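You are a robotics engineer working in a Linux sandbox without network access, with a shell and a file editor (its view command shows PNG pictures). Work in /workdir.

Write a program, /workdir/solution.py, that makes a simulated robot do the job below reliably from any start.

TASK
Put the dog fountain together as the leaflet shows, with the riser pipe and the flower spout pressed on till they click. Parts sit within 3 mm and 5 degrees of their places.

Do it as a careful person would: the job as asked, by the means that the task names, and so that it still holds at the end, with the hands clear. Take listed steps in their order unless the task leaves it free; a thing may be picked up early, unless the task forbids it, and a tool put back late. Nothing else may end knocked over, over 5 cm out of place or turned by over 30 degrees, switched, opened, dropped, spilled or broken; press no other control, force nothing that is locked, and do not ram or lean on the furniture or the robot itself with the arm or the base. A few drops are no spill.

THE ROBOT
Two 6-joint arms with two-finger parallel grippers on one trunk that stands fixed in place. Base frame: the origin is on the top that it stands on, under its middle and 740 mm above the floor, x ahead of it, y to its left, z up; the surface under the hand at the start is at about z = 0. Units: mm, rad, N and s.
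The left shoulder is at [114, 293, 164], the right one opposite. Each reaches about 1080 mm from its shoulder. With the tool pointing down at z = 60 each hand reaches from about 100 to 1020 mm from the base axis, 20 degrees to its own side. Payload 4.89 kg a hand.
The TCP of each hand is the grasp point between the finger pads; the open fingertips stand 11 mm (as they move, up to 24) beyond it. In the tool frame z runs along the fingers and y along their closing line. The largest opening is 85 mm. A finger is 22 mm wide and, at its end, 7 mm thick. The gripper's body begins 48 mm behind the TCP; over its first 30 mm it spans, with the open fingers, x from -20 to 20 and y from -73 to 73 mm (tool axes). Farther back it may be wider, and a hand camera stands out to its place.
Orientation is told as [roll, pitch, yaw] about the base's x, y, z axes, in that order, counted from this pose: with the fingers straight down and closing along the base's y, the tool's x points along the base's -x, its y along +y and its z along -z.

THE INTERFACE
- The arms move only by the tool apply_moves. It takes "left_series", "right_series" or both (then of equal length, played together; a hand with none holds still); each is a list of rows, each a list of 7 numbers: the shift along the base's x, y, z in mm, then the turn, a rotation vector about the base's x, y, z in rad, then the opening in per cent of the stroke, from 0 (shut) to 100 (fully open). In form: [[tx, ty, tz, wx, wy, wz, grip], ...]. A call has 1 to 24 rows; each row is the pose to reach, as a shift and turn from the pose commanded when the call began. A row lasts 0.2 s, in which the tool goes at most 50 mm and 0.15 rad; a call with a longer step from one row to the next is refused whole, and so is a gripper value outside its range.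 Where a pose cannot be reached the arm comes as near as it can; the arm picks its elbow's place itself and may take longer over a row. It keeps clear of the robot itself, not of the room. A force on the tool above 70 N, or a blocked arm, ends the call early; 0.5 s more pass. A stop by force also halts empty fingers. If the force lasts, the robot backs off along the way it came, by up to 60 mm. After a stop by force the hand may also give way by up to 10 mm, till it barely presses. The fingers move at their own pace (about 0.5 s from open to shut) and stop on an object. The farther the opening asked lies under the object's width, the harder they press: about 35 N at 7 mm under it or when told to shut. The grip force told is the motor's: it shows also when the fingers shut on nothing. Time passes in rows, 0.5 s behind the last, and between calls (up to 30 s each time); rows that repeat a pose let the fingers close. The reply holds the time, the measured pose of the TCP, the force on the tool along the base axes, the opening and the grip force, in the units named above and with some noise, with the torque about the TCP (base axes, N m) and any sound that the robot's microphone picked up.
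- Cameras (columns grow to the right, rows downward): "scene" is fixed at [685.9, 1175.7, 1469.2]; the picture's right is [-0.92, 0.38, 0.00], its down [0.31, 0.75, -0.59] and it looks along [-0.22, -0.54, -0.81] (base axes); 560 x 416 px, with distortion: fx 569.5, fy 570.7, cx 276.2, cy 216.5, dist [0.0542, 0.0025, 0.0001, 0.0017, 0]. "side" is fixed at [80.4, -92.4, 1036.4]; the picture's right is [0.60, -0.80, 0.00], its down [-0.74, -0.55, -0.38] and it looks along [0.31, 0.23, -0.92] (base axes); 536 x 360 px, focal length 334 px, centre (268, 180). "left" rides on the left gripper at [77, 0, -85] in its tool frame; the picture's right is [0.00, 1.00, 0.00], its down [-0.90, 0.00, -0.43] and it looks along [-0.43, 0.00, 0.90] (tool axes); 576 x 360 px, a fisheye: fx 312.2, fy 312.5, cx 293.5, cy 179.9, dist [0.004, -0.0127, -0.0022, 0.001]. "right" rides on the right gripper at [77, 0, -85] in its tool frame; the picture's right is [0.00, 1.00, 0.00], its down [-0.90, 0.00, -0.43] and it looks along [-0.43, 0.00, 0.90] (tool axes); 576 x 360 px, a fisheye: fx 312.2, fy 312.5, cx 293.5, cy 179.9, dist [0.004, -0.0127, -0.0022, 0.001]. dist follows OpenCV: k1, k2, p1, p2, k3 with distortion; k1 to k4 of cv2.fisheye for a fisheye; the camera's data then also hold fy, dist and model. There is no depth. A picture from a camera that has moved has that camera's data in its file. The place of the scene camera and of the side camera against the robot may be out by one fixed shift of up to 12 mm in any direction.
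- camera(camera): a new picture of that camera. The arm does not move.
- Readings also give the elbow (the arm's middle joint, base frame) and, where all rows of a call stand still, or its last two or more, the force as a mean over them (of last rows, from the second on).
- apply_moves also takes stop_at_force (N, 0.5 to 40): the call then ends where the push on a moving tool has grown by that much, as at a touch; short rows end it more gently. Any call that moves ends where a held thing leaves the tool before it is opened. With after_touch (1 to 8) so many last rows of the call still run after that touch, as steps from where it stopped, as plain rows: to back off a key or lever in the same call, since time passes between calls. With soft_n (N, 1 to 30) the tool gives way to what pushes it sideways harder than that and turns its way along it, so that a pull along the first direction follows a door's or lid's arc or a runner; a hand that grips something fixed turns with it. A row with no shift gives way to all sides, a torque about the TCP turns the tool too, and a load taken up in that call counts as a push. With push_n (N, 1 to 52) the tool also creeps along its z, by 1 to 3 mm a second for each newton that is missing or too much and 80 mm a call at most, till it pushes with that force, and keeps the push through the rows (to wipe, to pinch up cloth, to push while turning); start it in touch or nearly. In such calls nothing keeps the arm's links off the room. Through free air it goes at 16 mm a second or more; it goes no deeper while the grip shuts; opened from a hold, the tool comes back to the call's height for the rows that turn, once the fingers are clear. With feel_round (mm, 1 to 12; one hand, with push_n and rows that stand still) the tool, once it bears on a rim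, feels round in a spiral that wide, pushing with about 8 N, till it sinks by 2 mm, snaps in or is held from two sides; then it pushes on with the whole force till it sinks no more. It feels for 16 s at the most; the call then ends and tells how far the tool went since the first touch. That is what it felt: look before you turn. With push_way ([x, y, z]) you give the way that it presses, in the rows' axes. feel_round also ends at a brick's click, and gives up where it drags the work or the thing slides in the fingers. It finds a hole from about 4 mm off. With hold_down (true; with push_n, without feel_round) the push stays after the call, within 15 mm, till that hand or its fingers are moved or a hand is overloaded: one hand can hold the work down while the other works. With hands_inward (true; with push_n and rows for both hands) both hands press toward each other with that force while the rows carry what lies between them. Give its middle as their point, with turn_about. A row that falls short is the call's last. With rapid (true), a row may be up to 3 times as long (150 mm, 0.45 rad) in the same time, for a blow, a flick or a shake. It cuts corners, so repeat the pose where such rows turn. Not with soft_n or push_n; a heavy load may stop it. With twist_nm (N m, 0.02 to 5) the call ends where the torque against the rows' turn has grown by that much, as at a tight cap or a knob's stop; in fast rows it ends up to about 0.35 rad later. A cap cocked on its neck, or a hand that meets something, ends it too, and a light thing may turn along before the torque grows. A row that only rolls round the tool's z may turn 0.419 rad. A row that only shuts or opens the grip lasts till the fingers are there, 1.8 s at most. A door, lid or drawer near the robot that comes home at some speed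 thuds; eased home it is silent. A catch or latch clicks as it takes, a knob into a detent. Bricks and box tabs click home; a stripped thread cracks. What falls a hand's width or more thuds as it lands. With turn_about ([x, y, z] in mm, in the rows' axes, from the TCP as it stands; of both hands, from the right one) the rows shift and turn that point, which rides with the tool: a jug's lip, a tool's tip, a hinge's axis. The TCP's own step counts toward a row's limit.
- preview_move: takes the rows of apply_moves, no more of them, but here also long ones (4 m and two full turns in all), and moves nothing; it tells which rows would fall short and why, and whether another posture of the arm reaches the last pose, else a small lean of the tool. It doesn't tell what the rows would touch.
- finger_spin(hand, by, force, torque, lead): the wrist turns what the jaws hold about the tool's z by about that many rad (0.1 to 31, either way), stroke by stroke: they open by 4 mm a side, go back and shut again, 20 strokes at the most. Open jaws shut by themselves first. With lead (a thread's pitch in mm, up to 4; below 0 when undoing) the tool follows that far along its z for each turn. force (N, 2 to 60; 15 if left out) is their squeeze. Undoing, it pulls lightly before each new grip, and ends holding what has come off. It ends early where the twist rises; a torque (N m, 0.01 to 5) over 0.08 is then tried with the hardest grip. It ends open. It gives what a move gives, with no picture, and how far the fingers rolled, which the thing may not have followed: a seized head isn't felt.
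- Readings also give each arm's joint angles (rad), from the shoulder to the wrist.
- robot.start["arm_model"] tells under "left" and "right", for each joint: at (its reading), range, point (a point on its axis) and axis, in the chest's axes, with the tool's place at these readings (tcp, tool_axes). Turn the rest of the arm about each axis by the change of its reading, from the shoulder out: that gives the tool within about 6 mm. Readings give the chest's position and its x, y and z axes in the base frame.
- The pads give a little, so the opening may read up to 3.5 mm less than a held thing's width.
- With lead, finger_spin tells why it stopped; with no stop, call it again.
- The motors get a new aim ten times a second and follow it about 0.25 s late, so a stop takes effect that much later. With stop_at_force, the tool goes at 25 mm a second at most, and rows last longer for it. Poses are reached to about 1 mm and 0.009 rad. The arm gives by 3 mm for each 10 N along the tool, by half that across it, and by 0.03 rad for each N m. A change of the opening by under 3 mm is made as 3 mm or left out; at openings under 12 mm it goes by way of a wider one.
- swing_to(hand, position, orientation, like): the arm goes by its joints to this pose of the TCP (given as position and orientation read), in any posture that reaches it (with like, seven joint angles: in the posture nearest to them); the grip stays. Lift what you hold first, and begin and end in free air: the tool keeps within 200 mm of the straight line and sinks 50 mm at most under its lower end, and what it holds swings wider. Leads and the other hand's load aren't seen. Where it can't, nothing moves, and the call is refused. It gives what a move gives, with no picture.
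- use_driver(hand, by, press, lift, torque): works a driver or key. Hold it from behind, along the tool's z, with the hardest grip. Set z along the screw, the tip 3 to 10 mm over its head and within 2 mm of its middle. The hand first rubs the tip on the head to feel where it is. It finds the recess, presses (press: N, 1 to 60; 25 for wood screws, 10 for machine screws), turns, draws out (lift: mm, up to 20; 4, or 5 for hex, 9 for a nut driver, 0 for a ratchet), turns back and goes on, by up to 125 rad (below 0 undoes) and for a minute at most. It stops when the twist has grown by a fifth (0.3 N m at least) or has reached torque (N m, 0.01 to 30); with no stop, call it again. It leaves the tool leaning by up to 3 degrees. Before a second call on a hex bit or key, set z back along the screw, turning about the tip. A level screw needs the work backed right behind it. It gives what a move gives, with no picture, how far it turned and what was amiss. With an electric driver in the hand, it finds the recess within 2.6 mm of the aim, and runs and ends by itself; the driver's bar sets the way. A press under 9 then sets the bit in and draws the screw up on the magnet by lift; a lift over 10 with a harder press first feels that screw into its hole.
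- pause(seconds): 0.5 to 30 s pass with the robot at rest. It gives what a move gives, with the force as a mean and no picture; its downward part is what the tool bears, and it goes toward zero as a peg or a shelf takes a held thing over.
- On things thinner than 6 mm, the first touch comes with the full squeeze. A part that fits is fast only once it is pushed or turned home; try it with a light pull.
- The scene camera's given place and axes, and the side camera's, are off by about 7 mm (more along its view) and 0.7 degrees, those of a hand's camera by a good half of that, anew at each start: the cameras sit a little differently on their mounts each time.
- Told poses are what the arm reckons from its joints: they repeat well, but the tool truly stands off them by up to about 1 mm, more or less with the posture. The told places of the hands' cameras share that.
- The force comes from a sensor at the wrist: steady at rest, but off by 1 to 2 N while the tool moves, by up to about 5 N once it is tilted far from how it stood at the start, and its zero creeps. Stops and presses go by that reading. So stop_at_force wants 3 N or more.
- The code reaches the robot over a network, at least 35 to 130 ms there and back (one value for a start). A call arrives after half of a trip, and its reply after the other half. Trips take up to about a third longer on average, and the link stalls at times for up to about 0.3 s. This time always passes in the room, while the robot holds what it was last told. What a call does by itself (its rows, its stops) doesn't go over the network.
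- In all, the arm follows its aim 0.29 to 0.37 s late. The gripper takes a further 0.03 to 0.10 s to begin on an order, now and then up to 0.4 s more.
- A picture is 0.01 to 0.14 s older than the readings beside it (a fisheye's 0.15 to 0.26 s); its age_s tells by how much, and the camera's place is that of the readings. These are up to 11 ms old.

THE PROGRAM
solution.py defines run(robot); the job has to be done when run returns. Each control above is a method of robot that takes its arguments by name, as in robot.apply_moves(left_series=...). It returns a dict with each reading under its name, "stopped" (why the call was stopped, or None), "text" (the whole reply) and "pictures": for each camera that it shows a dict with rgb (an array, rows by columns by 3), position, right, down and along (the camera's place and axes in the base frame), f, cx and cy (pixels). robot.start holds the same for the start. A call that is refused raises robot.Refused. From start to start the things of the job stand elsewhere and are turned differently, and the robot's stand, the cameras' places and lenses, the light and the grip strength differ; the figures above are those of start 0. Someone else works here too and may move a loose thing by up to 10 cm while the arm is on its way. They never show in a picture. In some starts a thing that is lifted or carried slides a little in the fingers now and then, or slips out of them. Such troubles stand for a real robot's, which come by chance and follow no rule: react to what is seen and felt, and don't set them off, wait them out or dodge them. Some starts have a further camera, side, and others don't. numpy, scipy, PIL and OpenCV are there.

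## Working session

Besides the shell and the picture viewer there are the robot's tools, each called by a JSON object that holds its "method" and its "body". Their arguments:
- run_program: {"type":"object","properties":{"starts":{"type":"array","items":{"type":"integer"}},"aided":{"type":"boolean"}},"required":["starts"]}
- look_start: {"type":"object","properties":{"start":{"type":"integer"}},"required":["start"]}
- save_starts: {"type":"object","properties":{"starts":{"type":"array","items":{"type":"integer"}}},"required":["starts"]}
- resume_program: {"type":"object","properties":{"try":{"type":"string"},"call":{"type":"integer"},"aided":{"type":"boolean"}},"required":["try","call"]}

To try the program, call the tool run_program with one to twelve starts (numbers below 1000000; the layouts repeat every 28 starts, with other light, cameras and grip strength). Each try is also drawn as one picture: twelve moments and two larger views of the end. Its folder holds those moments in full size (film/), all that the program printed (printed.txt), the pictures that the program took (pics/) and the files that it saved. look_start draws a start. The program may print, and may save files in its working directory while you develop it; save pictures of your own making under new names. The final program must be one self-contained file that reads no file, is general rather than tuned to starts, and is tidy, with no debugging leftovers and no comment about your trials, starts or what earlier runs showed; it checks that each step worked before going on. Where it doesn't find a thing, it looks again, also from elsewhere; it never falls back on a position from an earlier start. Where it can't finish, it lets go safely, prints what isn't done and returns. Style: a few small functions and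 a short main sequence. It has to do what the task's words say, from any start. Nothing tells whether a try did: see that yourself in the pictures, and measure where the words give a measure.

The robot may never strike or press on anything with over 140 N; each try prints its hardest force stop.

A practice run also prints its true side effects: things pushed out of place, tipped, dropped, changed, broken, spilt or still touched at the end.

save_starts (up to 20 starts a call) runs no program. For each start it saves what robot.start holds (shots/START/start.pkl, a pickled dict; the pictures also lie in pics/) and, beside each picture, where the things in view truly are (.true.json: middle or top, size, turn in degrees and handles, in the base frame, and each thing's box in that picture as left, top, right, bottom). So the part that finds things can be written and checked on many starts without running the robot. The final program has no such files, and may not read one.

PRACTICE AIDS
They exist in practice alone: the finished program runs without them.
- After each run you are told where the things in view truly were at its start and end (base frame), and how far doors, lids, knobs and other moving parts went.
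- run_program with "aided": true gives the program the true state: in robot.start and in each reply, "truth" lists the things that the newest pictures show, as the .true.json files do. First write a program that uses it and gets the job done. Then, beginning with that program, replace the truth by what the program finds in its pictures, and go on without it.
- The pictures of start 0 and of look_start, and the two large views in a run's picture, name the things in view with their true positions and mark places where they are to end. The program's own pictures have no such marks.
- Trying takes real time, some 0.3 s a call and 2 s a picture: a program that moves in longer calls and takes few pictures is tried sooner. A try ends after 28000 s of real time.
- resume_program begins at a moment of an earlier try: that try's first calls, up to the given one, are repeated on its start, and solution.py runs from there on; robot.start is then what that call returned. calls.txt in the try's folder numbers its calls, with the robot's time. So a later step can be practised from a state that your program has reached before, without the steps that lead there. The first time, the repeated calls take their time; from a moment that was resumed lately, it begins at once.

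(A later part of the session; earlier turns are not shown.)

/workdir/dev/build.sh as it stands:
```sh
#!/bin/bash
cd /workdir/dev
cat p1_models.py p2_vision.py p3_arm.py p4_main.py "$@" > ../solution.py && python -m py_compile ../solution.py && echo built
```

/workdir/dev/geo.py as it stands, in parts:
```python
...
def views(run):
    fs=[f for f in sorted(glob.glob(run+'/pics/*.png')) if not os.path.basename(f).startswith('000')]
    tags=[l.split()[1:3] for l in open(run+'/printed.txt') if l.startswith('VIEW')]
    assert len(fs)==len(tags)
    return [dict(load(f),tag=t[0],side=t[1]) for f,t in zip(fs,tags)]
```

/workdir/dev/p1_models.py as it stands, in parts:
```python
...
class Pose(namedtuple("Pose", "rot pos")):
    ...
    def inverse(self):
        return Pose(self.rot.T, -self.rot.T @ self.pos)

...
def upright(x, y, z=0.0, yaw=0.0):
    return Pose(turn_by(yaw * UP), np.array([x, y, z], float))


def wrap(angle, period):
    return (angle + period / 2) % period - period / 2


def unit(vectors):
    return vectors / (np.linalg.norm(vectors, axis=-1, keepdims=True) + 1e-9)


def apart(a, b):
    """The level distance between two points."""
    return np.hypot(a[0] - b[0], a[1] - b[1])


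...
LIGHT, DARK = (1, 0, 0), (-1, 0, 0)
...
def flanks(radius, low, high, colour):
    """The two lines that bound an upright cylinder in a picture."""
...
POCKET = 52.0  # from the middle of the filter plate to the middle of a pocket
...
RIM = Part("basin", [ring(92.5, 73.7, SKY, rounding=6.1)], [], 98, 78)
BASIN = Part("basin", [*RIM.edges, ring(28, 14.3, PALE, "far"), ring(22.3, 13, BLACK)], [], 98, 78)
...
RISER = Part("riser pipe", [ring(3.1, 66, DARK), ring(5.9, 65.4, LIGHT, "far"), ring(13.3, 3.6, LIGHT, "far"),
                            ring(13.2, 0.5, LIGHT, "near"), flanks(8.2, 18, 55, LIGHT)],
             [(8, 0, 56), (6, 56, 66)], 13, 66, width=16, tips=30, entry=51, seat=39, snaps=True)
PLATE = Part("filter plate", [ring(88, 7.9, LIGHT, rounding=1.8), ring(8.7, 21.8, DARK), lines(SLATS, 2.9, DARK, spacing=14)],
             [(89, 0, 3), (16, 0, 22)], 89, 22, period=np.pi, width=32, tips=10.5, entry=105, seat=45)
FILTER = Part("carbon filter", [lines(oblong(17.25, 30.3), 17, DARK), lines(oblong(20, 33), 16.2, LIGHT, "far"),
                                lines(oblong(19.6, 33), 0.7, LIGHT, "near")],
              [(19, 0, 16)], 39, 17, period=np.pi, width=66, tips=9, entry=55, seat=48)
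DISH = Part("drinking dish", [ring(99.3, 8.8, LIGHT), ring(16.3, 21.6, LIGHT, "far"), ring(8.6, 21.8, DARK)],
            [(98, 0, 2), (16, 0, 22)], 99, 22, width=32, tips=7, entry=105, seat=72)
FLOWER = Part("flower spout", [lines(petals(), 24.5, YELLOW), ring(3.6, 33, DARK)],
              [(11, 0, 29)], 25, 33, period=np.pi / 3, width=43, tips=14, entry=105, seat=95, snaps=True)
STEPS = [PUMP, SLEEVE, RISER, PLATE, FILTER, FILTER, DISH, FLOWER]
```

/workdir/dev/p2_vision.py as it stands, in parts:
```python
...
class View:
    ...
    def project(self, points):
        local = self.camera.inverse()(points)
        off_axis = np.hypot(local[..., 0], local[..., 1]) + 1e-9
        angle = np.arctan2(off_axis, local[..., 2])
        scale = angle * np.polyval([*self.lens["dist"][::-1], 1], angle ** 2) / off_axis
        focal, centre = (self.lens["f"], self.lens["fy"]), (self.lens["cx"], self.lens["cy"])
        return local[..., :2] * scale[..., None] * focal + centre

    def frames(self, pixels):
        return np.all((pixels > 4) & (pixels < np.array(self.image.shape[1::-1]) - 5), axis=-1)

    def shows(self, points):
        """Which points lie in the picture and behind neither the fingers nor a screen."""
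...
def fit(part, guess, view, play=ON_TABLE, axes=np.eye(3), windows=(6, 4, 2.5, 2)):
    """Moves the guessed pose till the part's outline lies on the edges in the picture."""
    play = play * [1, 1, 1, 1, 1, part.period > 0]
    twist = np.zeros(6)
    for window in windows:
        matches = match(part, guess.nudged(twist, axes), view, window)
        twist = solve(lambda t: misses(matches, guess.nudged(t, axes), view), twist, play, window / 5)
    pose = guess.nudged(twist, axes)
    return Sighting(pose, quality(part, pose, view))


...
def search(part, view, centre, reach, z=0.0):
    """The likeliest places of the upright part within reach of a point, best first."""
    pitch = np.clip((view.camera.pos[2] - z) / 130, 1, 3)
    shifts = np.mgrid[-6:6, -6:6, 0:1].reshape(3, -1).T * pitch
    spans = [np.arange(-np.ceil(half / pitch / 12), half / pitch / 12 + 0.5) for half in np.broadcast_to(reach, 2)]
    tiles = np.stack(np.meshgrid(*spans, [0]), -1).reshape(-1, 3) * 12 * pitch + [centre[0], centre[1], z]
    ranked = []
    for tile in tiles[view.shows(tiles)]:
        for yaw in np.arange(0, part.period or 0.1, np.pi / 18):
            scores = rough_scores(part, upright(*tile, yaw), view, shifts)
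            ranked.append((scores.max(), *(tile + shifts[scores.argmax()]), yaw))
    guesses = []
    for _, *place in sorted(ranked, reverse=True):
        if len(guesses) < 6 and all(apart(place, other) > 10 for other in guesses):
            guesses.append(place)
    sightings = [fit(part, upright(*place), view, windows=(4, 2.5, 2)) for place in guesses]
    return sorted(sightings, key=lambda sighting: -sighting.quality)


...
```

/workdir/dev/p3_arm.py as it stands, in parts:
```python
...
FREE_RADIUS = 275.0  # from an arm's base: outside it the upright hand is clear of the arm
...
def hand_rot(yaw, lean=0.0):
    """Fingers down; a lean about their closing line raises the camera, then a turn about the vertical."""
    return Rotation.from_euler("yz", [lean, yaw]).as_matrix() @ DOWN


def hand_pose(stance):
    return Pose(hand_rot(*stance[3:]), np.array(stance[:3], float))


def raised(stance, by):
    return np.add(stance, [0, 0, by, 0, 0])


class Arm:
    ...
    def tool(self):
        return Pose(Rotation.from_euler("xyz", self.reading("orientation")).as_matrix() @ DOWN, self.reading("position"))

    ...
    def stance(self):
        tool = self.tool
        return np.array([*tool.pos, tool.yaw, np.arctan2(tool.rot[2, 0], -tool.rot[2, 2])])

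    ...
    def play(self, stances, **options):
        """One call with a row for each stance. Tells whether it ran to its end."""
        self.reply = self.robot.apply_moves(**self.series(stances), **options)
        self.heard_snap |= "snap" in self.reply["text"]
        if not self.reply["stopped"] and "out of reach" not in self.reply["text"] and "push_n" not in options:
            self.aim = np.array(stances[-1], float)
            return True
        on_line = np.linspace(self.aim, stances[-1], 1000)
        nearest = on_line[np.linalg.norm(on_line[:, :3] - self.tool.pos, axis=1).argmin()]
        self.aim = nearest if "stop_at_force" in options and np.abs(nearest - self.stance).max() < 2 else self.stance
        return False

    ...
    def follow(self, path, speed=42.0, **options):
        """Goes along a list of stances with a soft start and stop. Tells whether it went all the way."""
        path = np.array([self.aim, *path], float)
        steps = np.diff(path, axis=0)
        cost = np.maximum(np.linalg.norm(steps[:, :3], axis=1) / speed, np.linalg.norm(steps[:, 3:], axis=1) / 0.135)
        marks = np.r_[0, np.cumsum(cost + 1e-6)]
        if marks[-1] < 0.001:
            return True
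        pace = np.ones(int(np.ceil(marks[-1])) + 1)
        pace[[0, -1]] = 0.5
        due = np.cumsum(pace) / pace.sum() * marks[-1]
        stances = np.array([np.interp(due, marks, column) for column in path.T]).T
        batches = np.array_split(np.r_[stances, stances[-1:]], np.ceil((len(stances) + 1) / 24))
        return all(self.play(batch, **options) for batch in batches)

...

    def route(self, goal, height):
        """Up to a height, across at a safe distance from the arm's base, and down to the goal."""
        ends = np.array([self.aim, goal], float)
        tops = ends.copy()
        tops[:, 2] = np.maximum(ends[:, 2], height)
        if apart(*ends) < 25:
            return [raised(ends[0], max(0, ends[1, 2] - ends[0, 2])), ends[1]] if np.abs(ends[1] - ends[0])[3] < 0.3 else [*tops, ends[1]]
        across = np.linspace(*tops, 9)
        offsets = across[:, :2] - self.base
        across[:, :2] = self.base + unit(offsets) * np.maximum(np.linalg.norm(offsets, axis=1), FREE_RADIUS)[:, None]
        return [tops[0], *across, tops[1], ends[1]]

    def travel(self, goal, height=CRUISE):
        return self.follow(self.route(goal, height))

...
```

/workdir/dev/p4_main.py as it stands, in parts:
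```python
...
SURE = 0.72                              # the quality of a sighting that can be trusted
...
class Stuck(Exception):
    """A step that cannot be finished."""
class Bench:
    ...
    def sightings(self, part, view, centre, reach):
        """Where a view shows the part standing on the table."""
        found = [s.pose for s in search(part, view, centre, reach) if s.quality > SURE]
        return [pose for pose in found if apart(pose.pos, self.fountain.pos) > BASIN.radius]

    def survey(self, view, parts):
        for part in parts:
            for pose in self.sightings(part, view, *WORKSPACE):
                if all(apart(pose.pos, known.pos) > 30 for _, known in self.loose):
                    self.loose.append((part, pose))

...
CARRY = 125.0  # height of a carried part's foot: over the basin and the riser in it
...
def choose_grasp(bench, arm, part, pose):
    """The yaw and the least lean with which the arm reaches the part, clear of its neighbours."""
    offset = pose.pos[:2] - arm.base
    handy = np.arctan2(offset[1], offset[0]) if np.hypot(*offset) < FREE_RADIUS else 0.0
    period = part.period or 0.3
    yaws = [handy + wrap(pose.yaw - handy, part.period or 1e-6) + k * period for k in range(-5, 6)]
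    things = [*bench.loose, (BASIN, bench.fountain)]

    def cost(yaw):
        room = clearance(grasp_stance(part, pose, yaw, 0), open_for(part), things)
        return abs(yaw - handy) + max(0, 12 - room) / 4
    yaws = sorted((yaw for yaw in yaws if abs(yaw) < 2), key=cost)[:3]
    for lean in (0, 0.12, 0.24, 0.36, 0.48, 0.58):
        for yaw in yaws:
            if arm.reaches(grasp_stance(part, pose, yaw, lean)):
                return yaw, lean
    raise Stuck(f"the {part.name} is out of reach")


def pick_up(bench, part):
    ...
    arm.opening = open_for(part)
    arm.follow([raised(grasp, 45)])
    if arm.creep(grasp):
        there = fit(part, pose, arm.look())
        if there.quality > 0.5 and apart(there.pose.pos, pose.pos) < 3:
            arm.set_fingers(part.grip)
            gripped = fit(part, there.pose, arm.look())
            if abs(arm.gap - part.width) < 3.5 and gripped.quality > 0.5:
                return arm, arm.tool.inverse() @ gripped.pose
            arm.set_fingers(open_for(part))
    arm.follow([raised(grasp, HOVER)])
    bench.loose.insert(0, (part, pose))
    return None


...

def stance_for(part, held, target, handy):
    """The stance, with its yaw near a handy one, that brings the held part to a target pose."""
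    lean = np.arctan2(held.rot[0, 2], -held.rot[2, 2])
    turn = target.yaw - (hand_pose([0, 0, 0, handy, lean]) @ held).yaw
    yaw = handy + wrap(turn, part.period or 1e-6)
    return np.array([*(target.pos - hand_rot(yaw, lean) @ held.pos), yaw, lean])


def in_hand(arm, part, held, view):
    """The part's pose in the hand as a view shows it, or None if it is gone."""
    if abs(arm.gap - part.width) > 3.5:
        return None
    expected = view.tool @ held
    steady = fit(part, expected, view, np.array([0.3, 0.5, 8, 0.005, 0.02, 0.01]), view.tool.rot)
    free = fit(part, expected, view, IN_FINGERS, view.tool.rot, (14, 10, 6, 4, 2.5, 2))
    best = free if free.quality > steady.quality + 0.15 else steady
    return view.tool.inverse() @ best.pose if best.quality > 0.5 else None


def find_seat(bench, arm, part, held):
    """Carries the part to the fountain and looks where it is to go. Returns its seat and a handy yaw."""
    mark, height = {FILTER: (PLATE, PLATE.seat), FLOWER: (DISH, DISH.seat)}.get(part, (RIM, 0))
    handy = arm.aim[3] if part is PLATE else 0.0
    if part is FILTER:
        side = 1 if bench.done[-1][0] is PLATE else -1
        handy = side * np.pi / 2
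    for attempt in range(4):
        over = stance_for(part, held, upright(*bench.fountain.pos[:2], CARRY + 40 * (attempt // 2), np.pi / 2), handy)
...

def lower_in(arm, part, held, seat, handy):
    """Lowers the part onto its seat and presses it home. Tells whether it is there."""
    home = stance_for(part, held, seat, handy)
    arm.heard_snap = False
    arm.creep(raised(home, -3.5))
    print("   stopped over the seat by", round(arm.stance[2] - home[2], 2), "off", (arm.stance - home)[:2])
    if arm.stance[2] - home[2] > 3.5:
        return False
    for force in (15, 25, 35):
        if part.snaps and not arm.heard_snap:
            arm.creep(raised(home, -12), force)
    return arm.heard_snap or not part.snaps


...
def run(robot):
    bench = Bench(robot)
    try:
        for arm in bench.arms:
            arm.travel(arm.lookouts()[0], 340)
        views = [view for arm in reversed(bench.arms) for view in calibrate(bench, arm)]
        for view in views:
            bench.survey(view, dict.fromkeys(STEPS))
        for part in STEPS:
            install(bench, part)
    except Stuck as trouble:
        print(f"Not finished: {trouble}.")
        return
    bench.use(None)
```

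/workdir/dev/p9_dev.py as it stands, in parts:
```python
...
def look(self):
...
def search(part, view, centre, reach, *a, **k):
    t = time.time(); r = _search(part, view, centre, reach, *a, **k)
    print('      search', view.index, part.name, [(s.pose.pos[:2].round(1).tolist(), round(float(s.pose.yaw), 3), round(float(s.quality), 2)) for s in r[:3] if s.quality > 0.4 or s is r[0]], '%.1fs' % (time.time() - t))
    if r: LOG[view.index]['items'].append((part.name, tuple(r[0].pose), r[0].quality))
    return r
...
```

View /tmp/a.png

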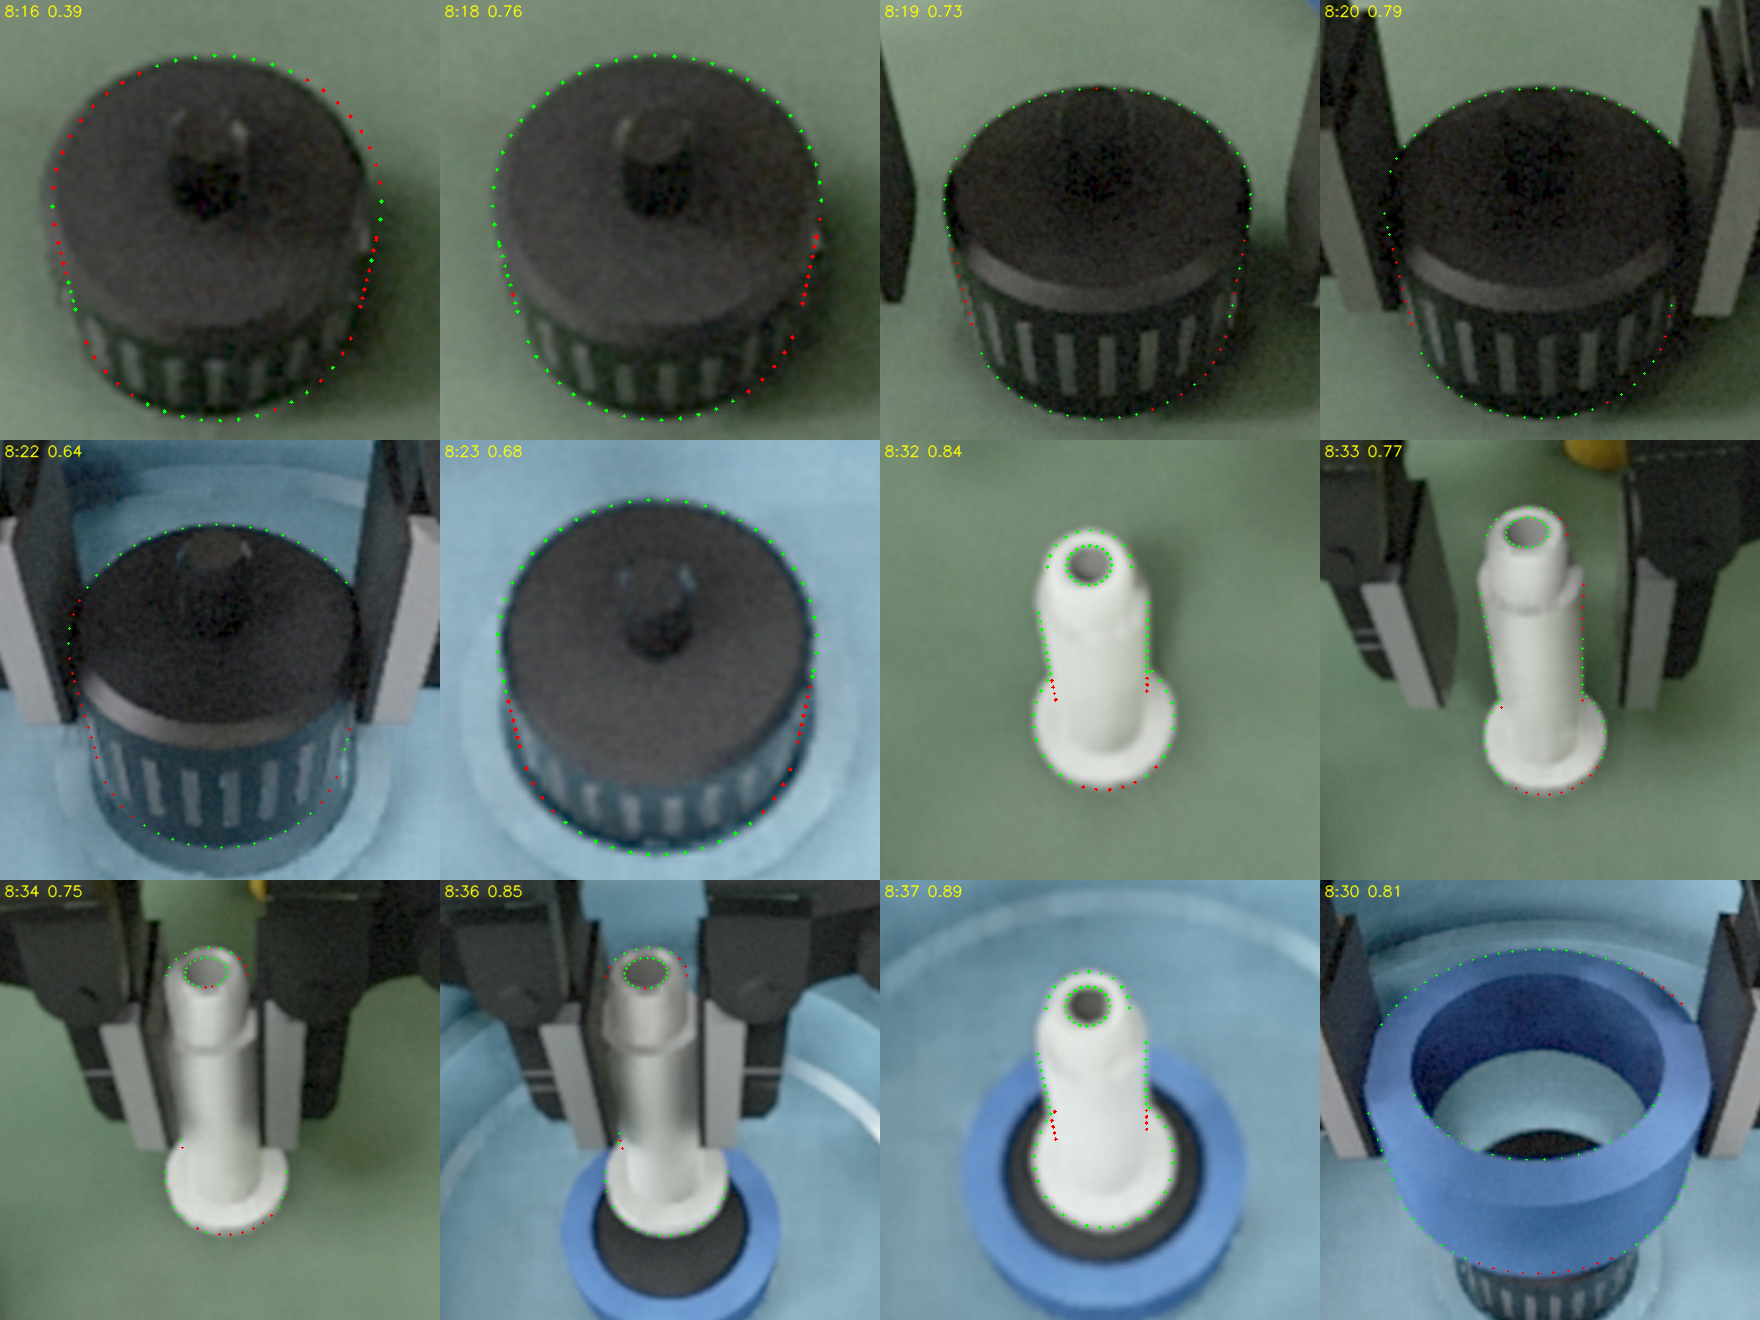

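```bash
cd /workdir/dev; python - <<'EOF'
import re
s=open('p2_vision.py').read()
s=s.replace("for tile in tiles[view.shows(tiles)]:","for tile in tiles[view.frames(view.project(tiles))]:")
s=s.replace("twist, play, window / 5)","twist, play, window / 3.5)")
s=s.replace("windows=(4, 2.5, 2))","windows=(5, 4, 3, 2))")
open('p2_vision.py','w').write(s)

s=open('p3_arm.py').read()
s=s.replace("""            self.aim = np.array(stances[-1], float)
            return True""","""            self.aim = np.array(stances[-1], float)
            self.aim[:3] += 0.25 * (self.tool.pos - self.aim[:3])
            return True""")
i=s.index('    def route'); j=s.index('    def travel')
s=s[:i]+'''    def route(self, goal, height):
        """Up to a height, across at a safe distance from the arm's base, and down to the goal."""
        ends = np.array([self.aim, goal], float)
        if apart(*ends) < 25 and abs(ends[1, 3] - ends[0, 3]) < 0.3:
            return [ends[1]]
        ends[:, 2] = np.maximum(ends[:, 2], height)
        across = np.linspace(*ends, 9)
        offsets = across[:, :2] - self.base
        across[:, :2] = self.base + unit(offsets) * np.maximum(np.linalg.norm(offsets, axis=1), FREE_RADIUS)[:, None]
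        return [*across, ends[1], np.array(goal, float)]

'''+s[j:]
s=s.replace("""        if marks[-1] < 0.001:
            return True""","""        if marks[-1] < 0.02:
            return True""")
open('p3_arm.py','w').write(s)

s=open('p1_models.py').read()
s=s.replace("flanks(8.2, 18, 55, LIGHT)","flanks(8.1, 28, 55, LIGHT)")
open('p1_models.py','w').write(s)

s=open('p4_main.py').read()
s=s.replace('''        found = [s.pose for s in search(part, view, centre, reach) if s.quality > SURE]
        return [pose for pose in found if apart(pose.pos, self.fountain.pos) > BASIN.radius]
''','''        taken = [(self.fountain.pos, BASIN.radius), *((arm.base, 120) for arm in self.arms),
                 *((pose.pos, known.radius) for known, pose in self.loose if known.radius > 50)]
        found = [s.pose for s in search(part, view, centre, reach) if s.quality > SURE]
        return [pose for pose in found if all(apart(pose.pos, middle) > radius for middle, radius in taken)]
''')
s=s.replace("""        for view in views:
            bench.survey(view, dict.fromkeys(STEPS))
""","""        for part in sorted(set(STEPS), key=lambda part: -part.radius):
            for view in views[1::2] + views[::2]:
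                if sum(known is part for known, _ in bench.loose) < STEPS.count(part):
                    bench.survey(view, [part])
""")
s=s.replace("""    period = part.period or 0.3
    yaws = [handy + wrap(pose.yaw - handy, part.period or 1e-6) + k * period for k in range(-5, 6)]
""","""    if part.period and part is not PLATE:
        yaws = pose.yaw + part.period * np.arange(-6, 7)
    else:
        yaws = handy + 0.3 * np.arange(-5, 6)
""")
s=s.replace("""                return arm, arm.tool.inverse() @ gripped.pose
""","""                held = arm.tool.inverse() @ gripped.pose
                arm.follow([raised(grasp, 88)])
                return arm, held
""")
i=s.index('def find_seat'); j=s.index('def lower_in')
s=s[:i]+'''def sight_fountain(bench, arm, part, held, yaw):
    """Carries the part to the fountain and looks at what is to take it. Returns the pose of that, or None."""
    mark = {FILTER: PLATE, FLOWER: DISH}.get(part, RIM)
    aside = 135 if part.radius > 50 else 0
    for further, higher in ((0, 0), (0, 0), (30, 30), (60, 80), (0, 0)):
        place = bench.fountain.pos + [0, (aside + further) * np.sign(arm.base[1]), CARRY + higher]
        over = stance_at(held, place, yaw)
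        if not arm.travel(over, over[2]):
            return None
        view = arm.look()
        view.screens = [(view.tool @ held, [(part.radius * (0.6 if part is FILTER else 1), 0, part.height / 2), *part.solids])]
        for reach in (10, 120):
            seen = search(mark, view, bench.fountain.pos, reach, mark.seat)[0]
            if seen.quality > 0.6:
                moved = apart(seen.pose.pos, bench.fountain.pos) > 15
                bench.fountain = upright(*seen.pose.pos[:2])
                if not moved:
                    return seen.pose
                break
    raise Stuck("the fountain was not found")


def find_seat(bench, arm, part, held):
    """Where the held part is to go, and a handy yaw for the hand there."""
    handy = (np.pi / 2 if bench.done[-1][0] is PLATE else -np.pi / 2) if part is FILTER else 0.0
    mark = sight_fountain(bench, arm, part, held, handy)
    if mark is None:
        return None
    if part is FILTER:
        return upright(*mark.pos[:2], part.seat, handy + wrap(mark.yaw - handy, np.pi)) @ upright(-POCKET, 0), handy
    return upright(*mark.pos[:2], part.seat, np.pi / 2), handy


'''+s[j:]
i=s.index('def stance_for'); j=s.index('def in_hand')
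s=s[:i]+'''def stance_at(held, place, yaw):
    """The stance with this yaw that holds a part upright with its foot at a place."""
    lean = np.arctan2(held.rot[0, 2], -held.rot[2, 2])
    return np.array([*(place - hand_rot(yaw, lean) @ held.pos), yaw, lean])


def stance_for(part, held, target, handy):
    """The stance, with its yaw near a handy one, that brings the held part to a target pose."""
    turn = target.yaw - (hand_pose(stance_at(held, target.pos, handy)) @ held).yaw
    return stance_at(held, target.pos, handy + wrap(turn, part.period or 1e-6))


'''+s[j:]
s=s.replace("""    if arm.stance[2] - home[2] > 3.5:
        return False
""","""    if arm.stance[2] - home[2] > 3.5:
        arm.follow([raised(arm.aim, 12)])
        return False
""")
open('p4_main.py','w').write(s)
EOF
./build.sh p9_dev.py
```

```text
built
```

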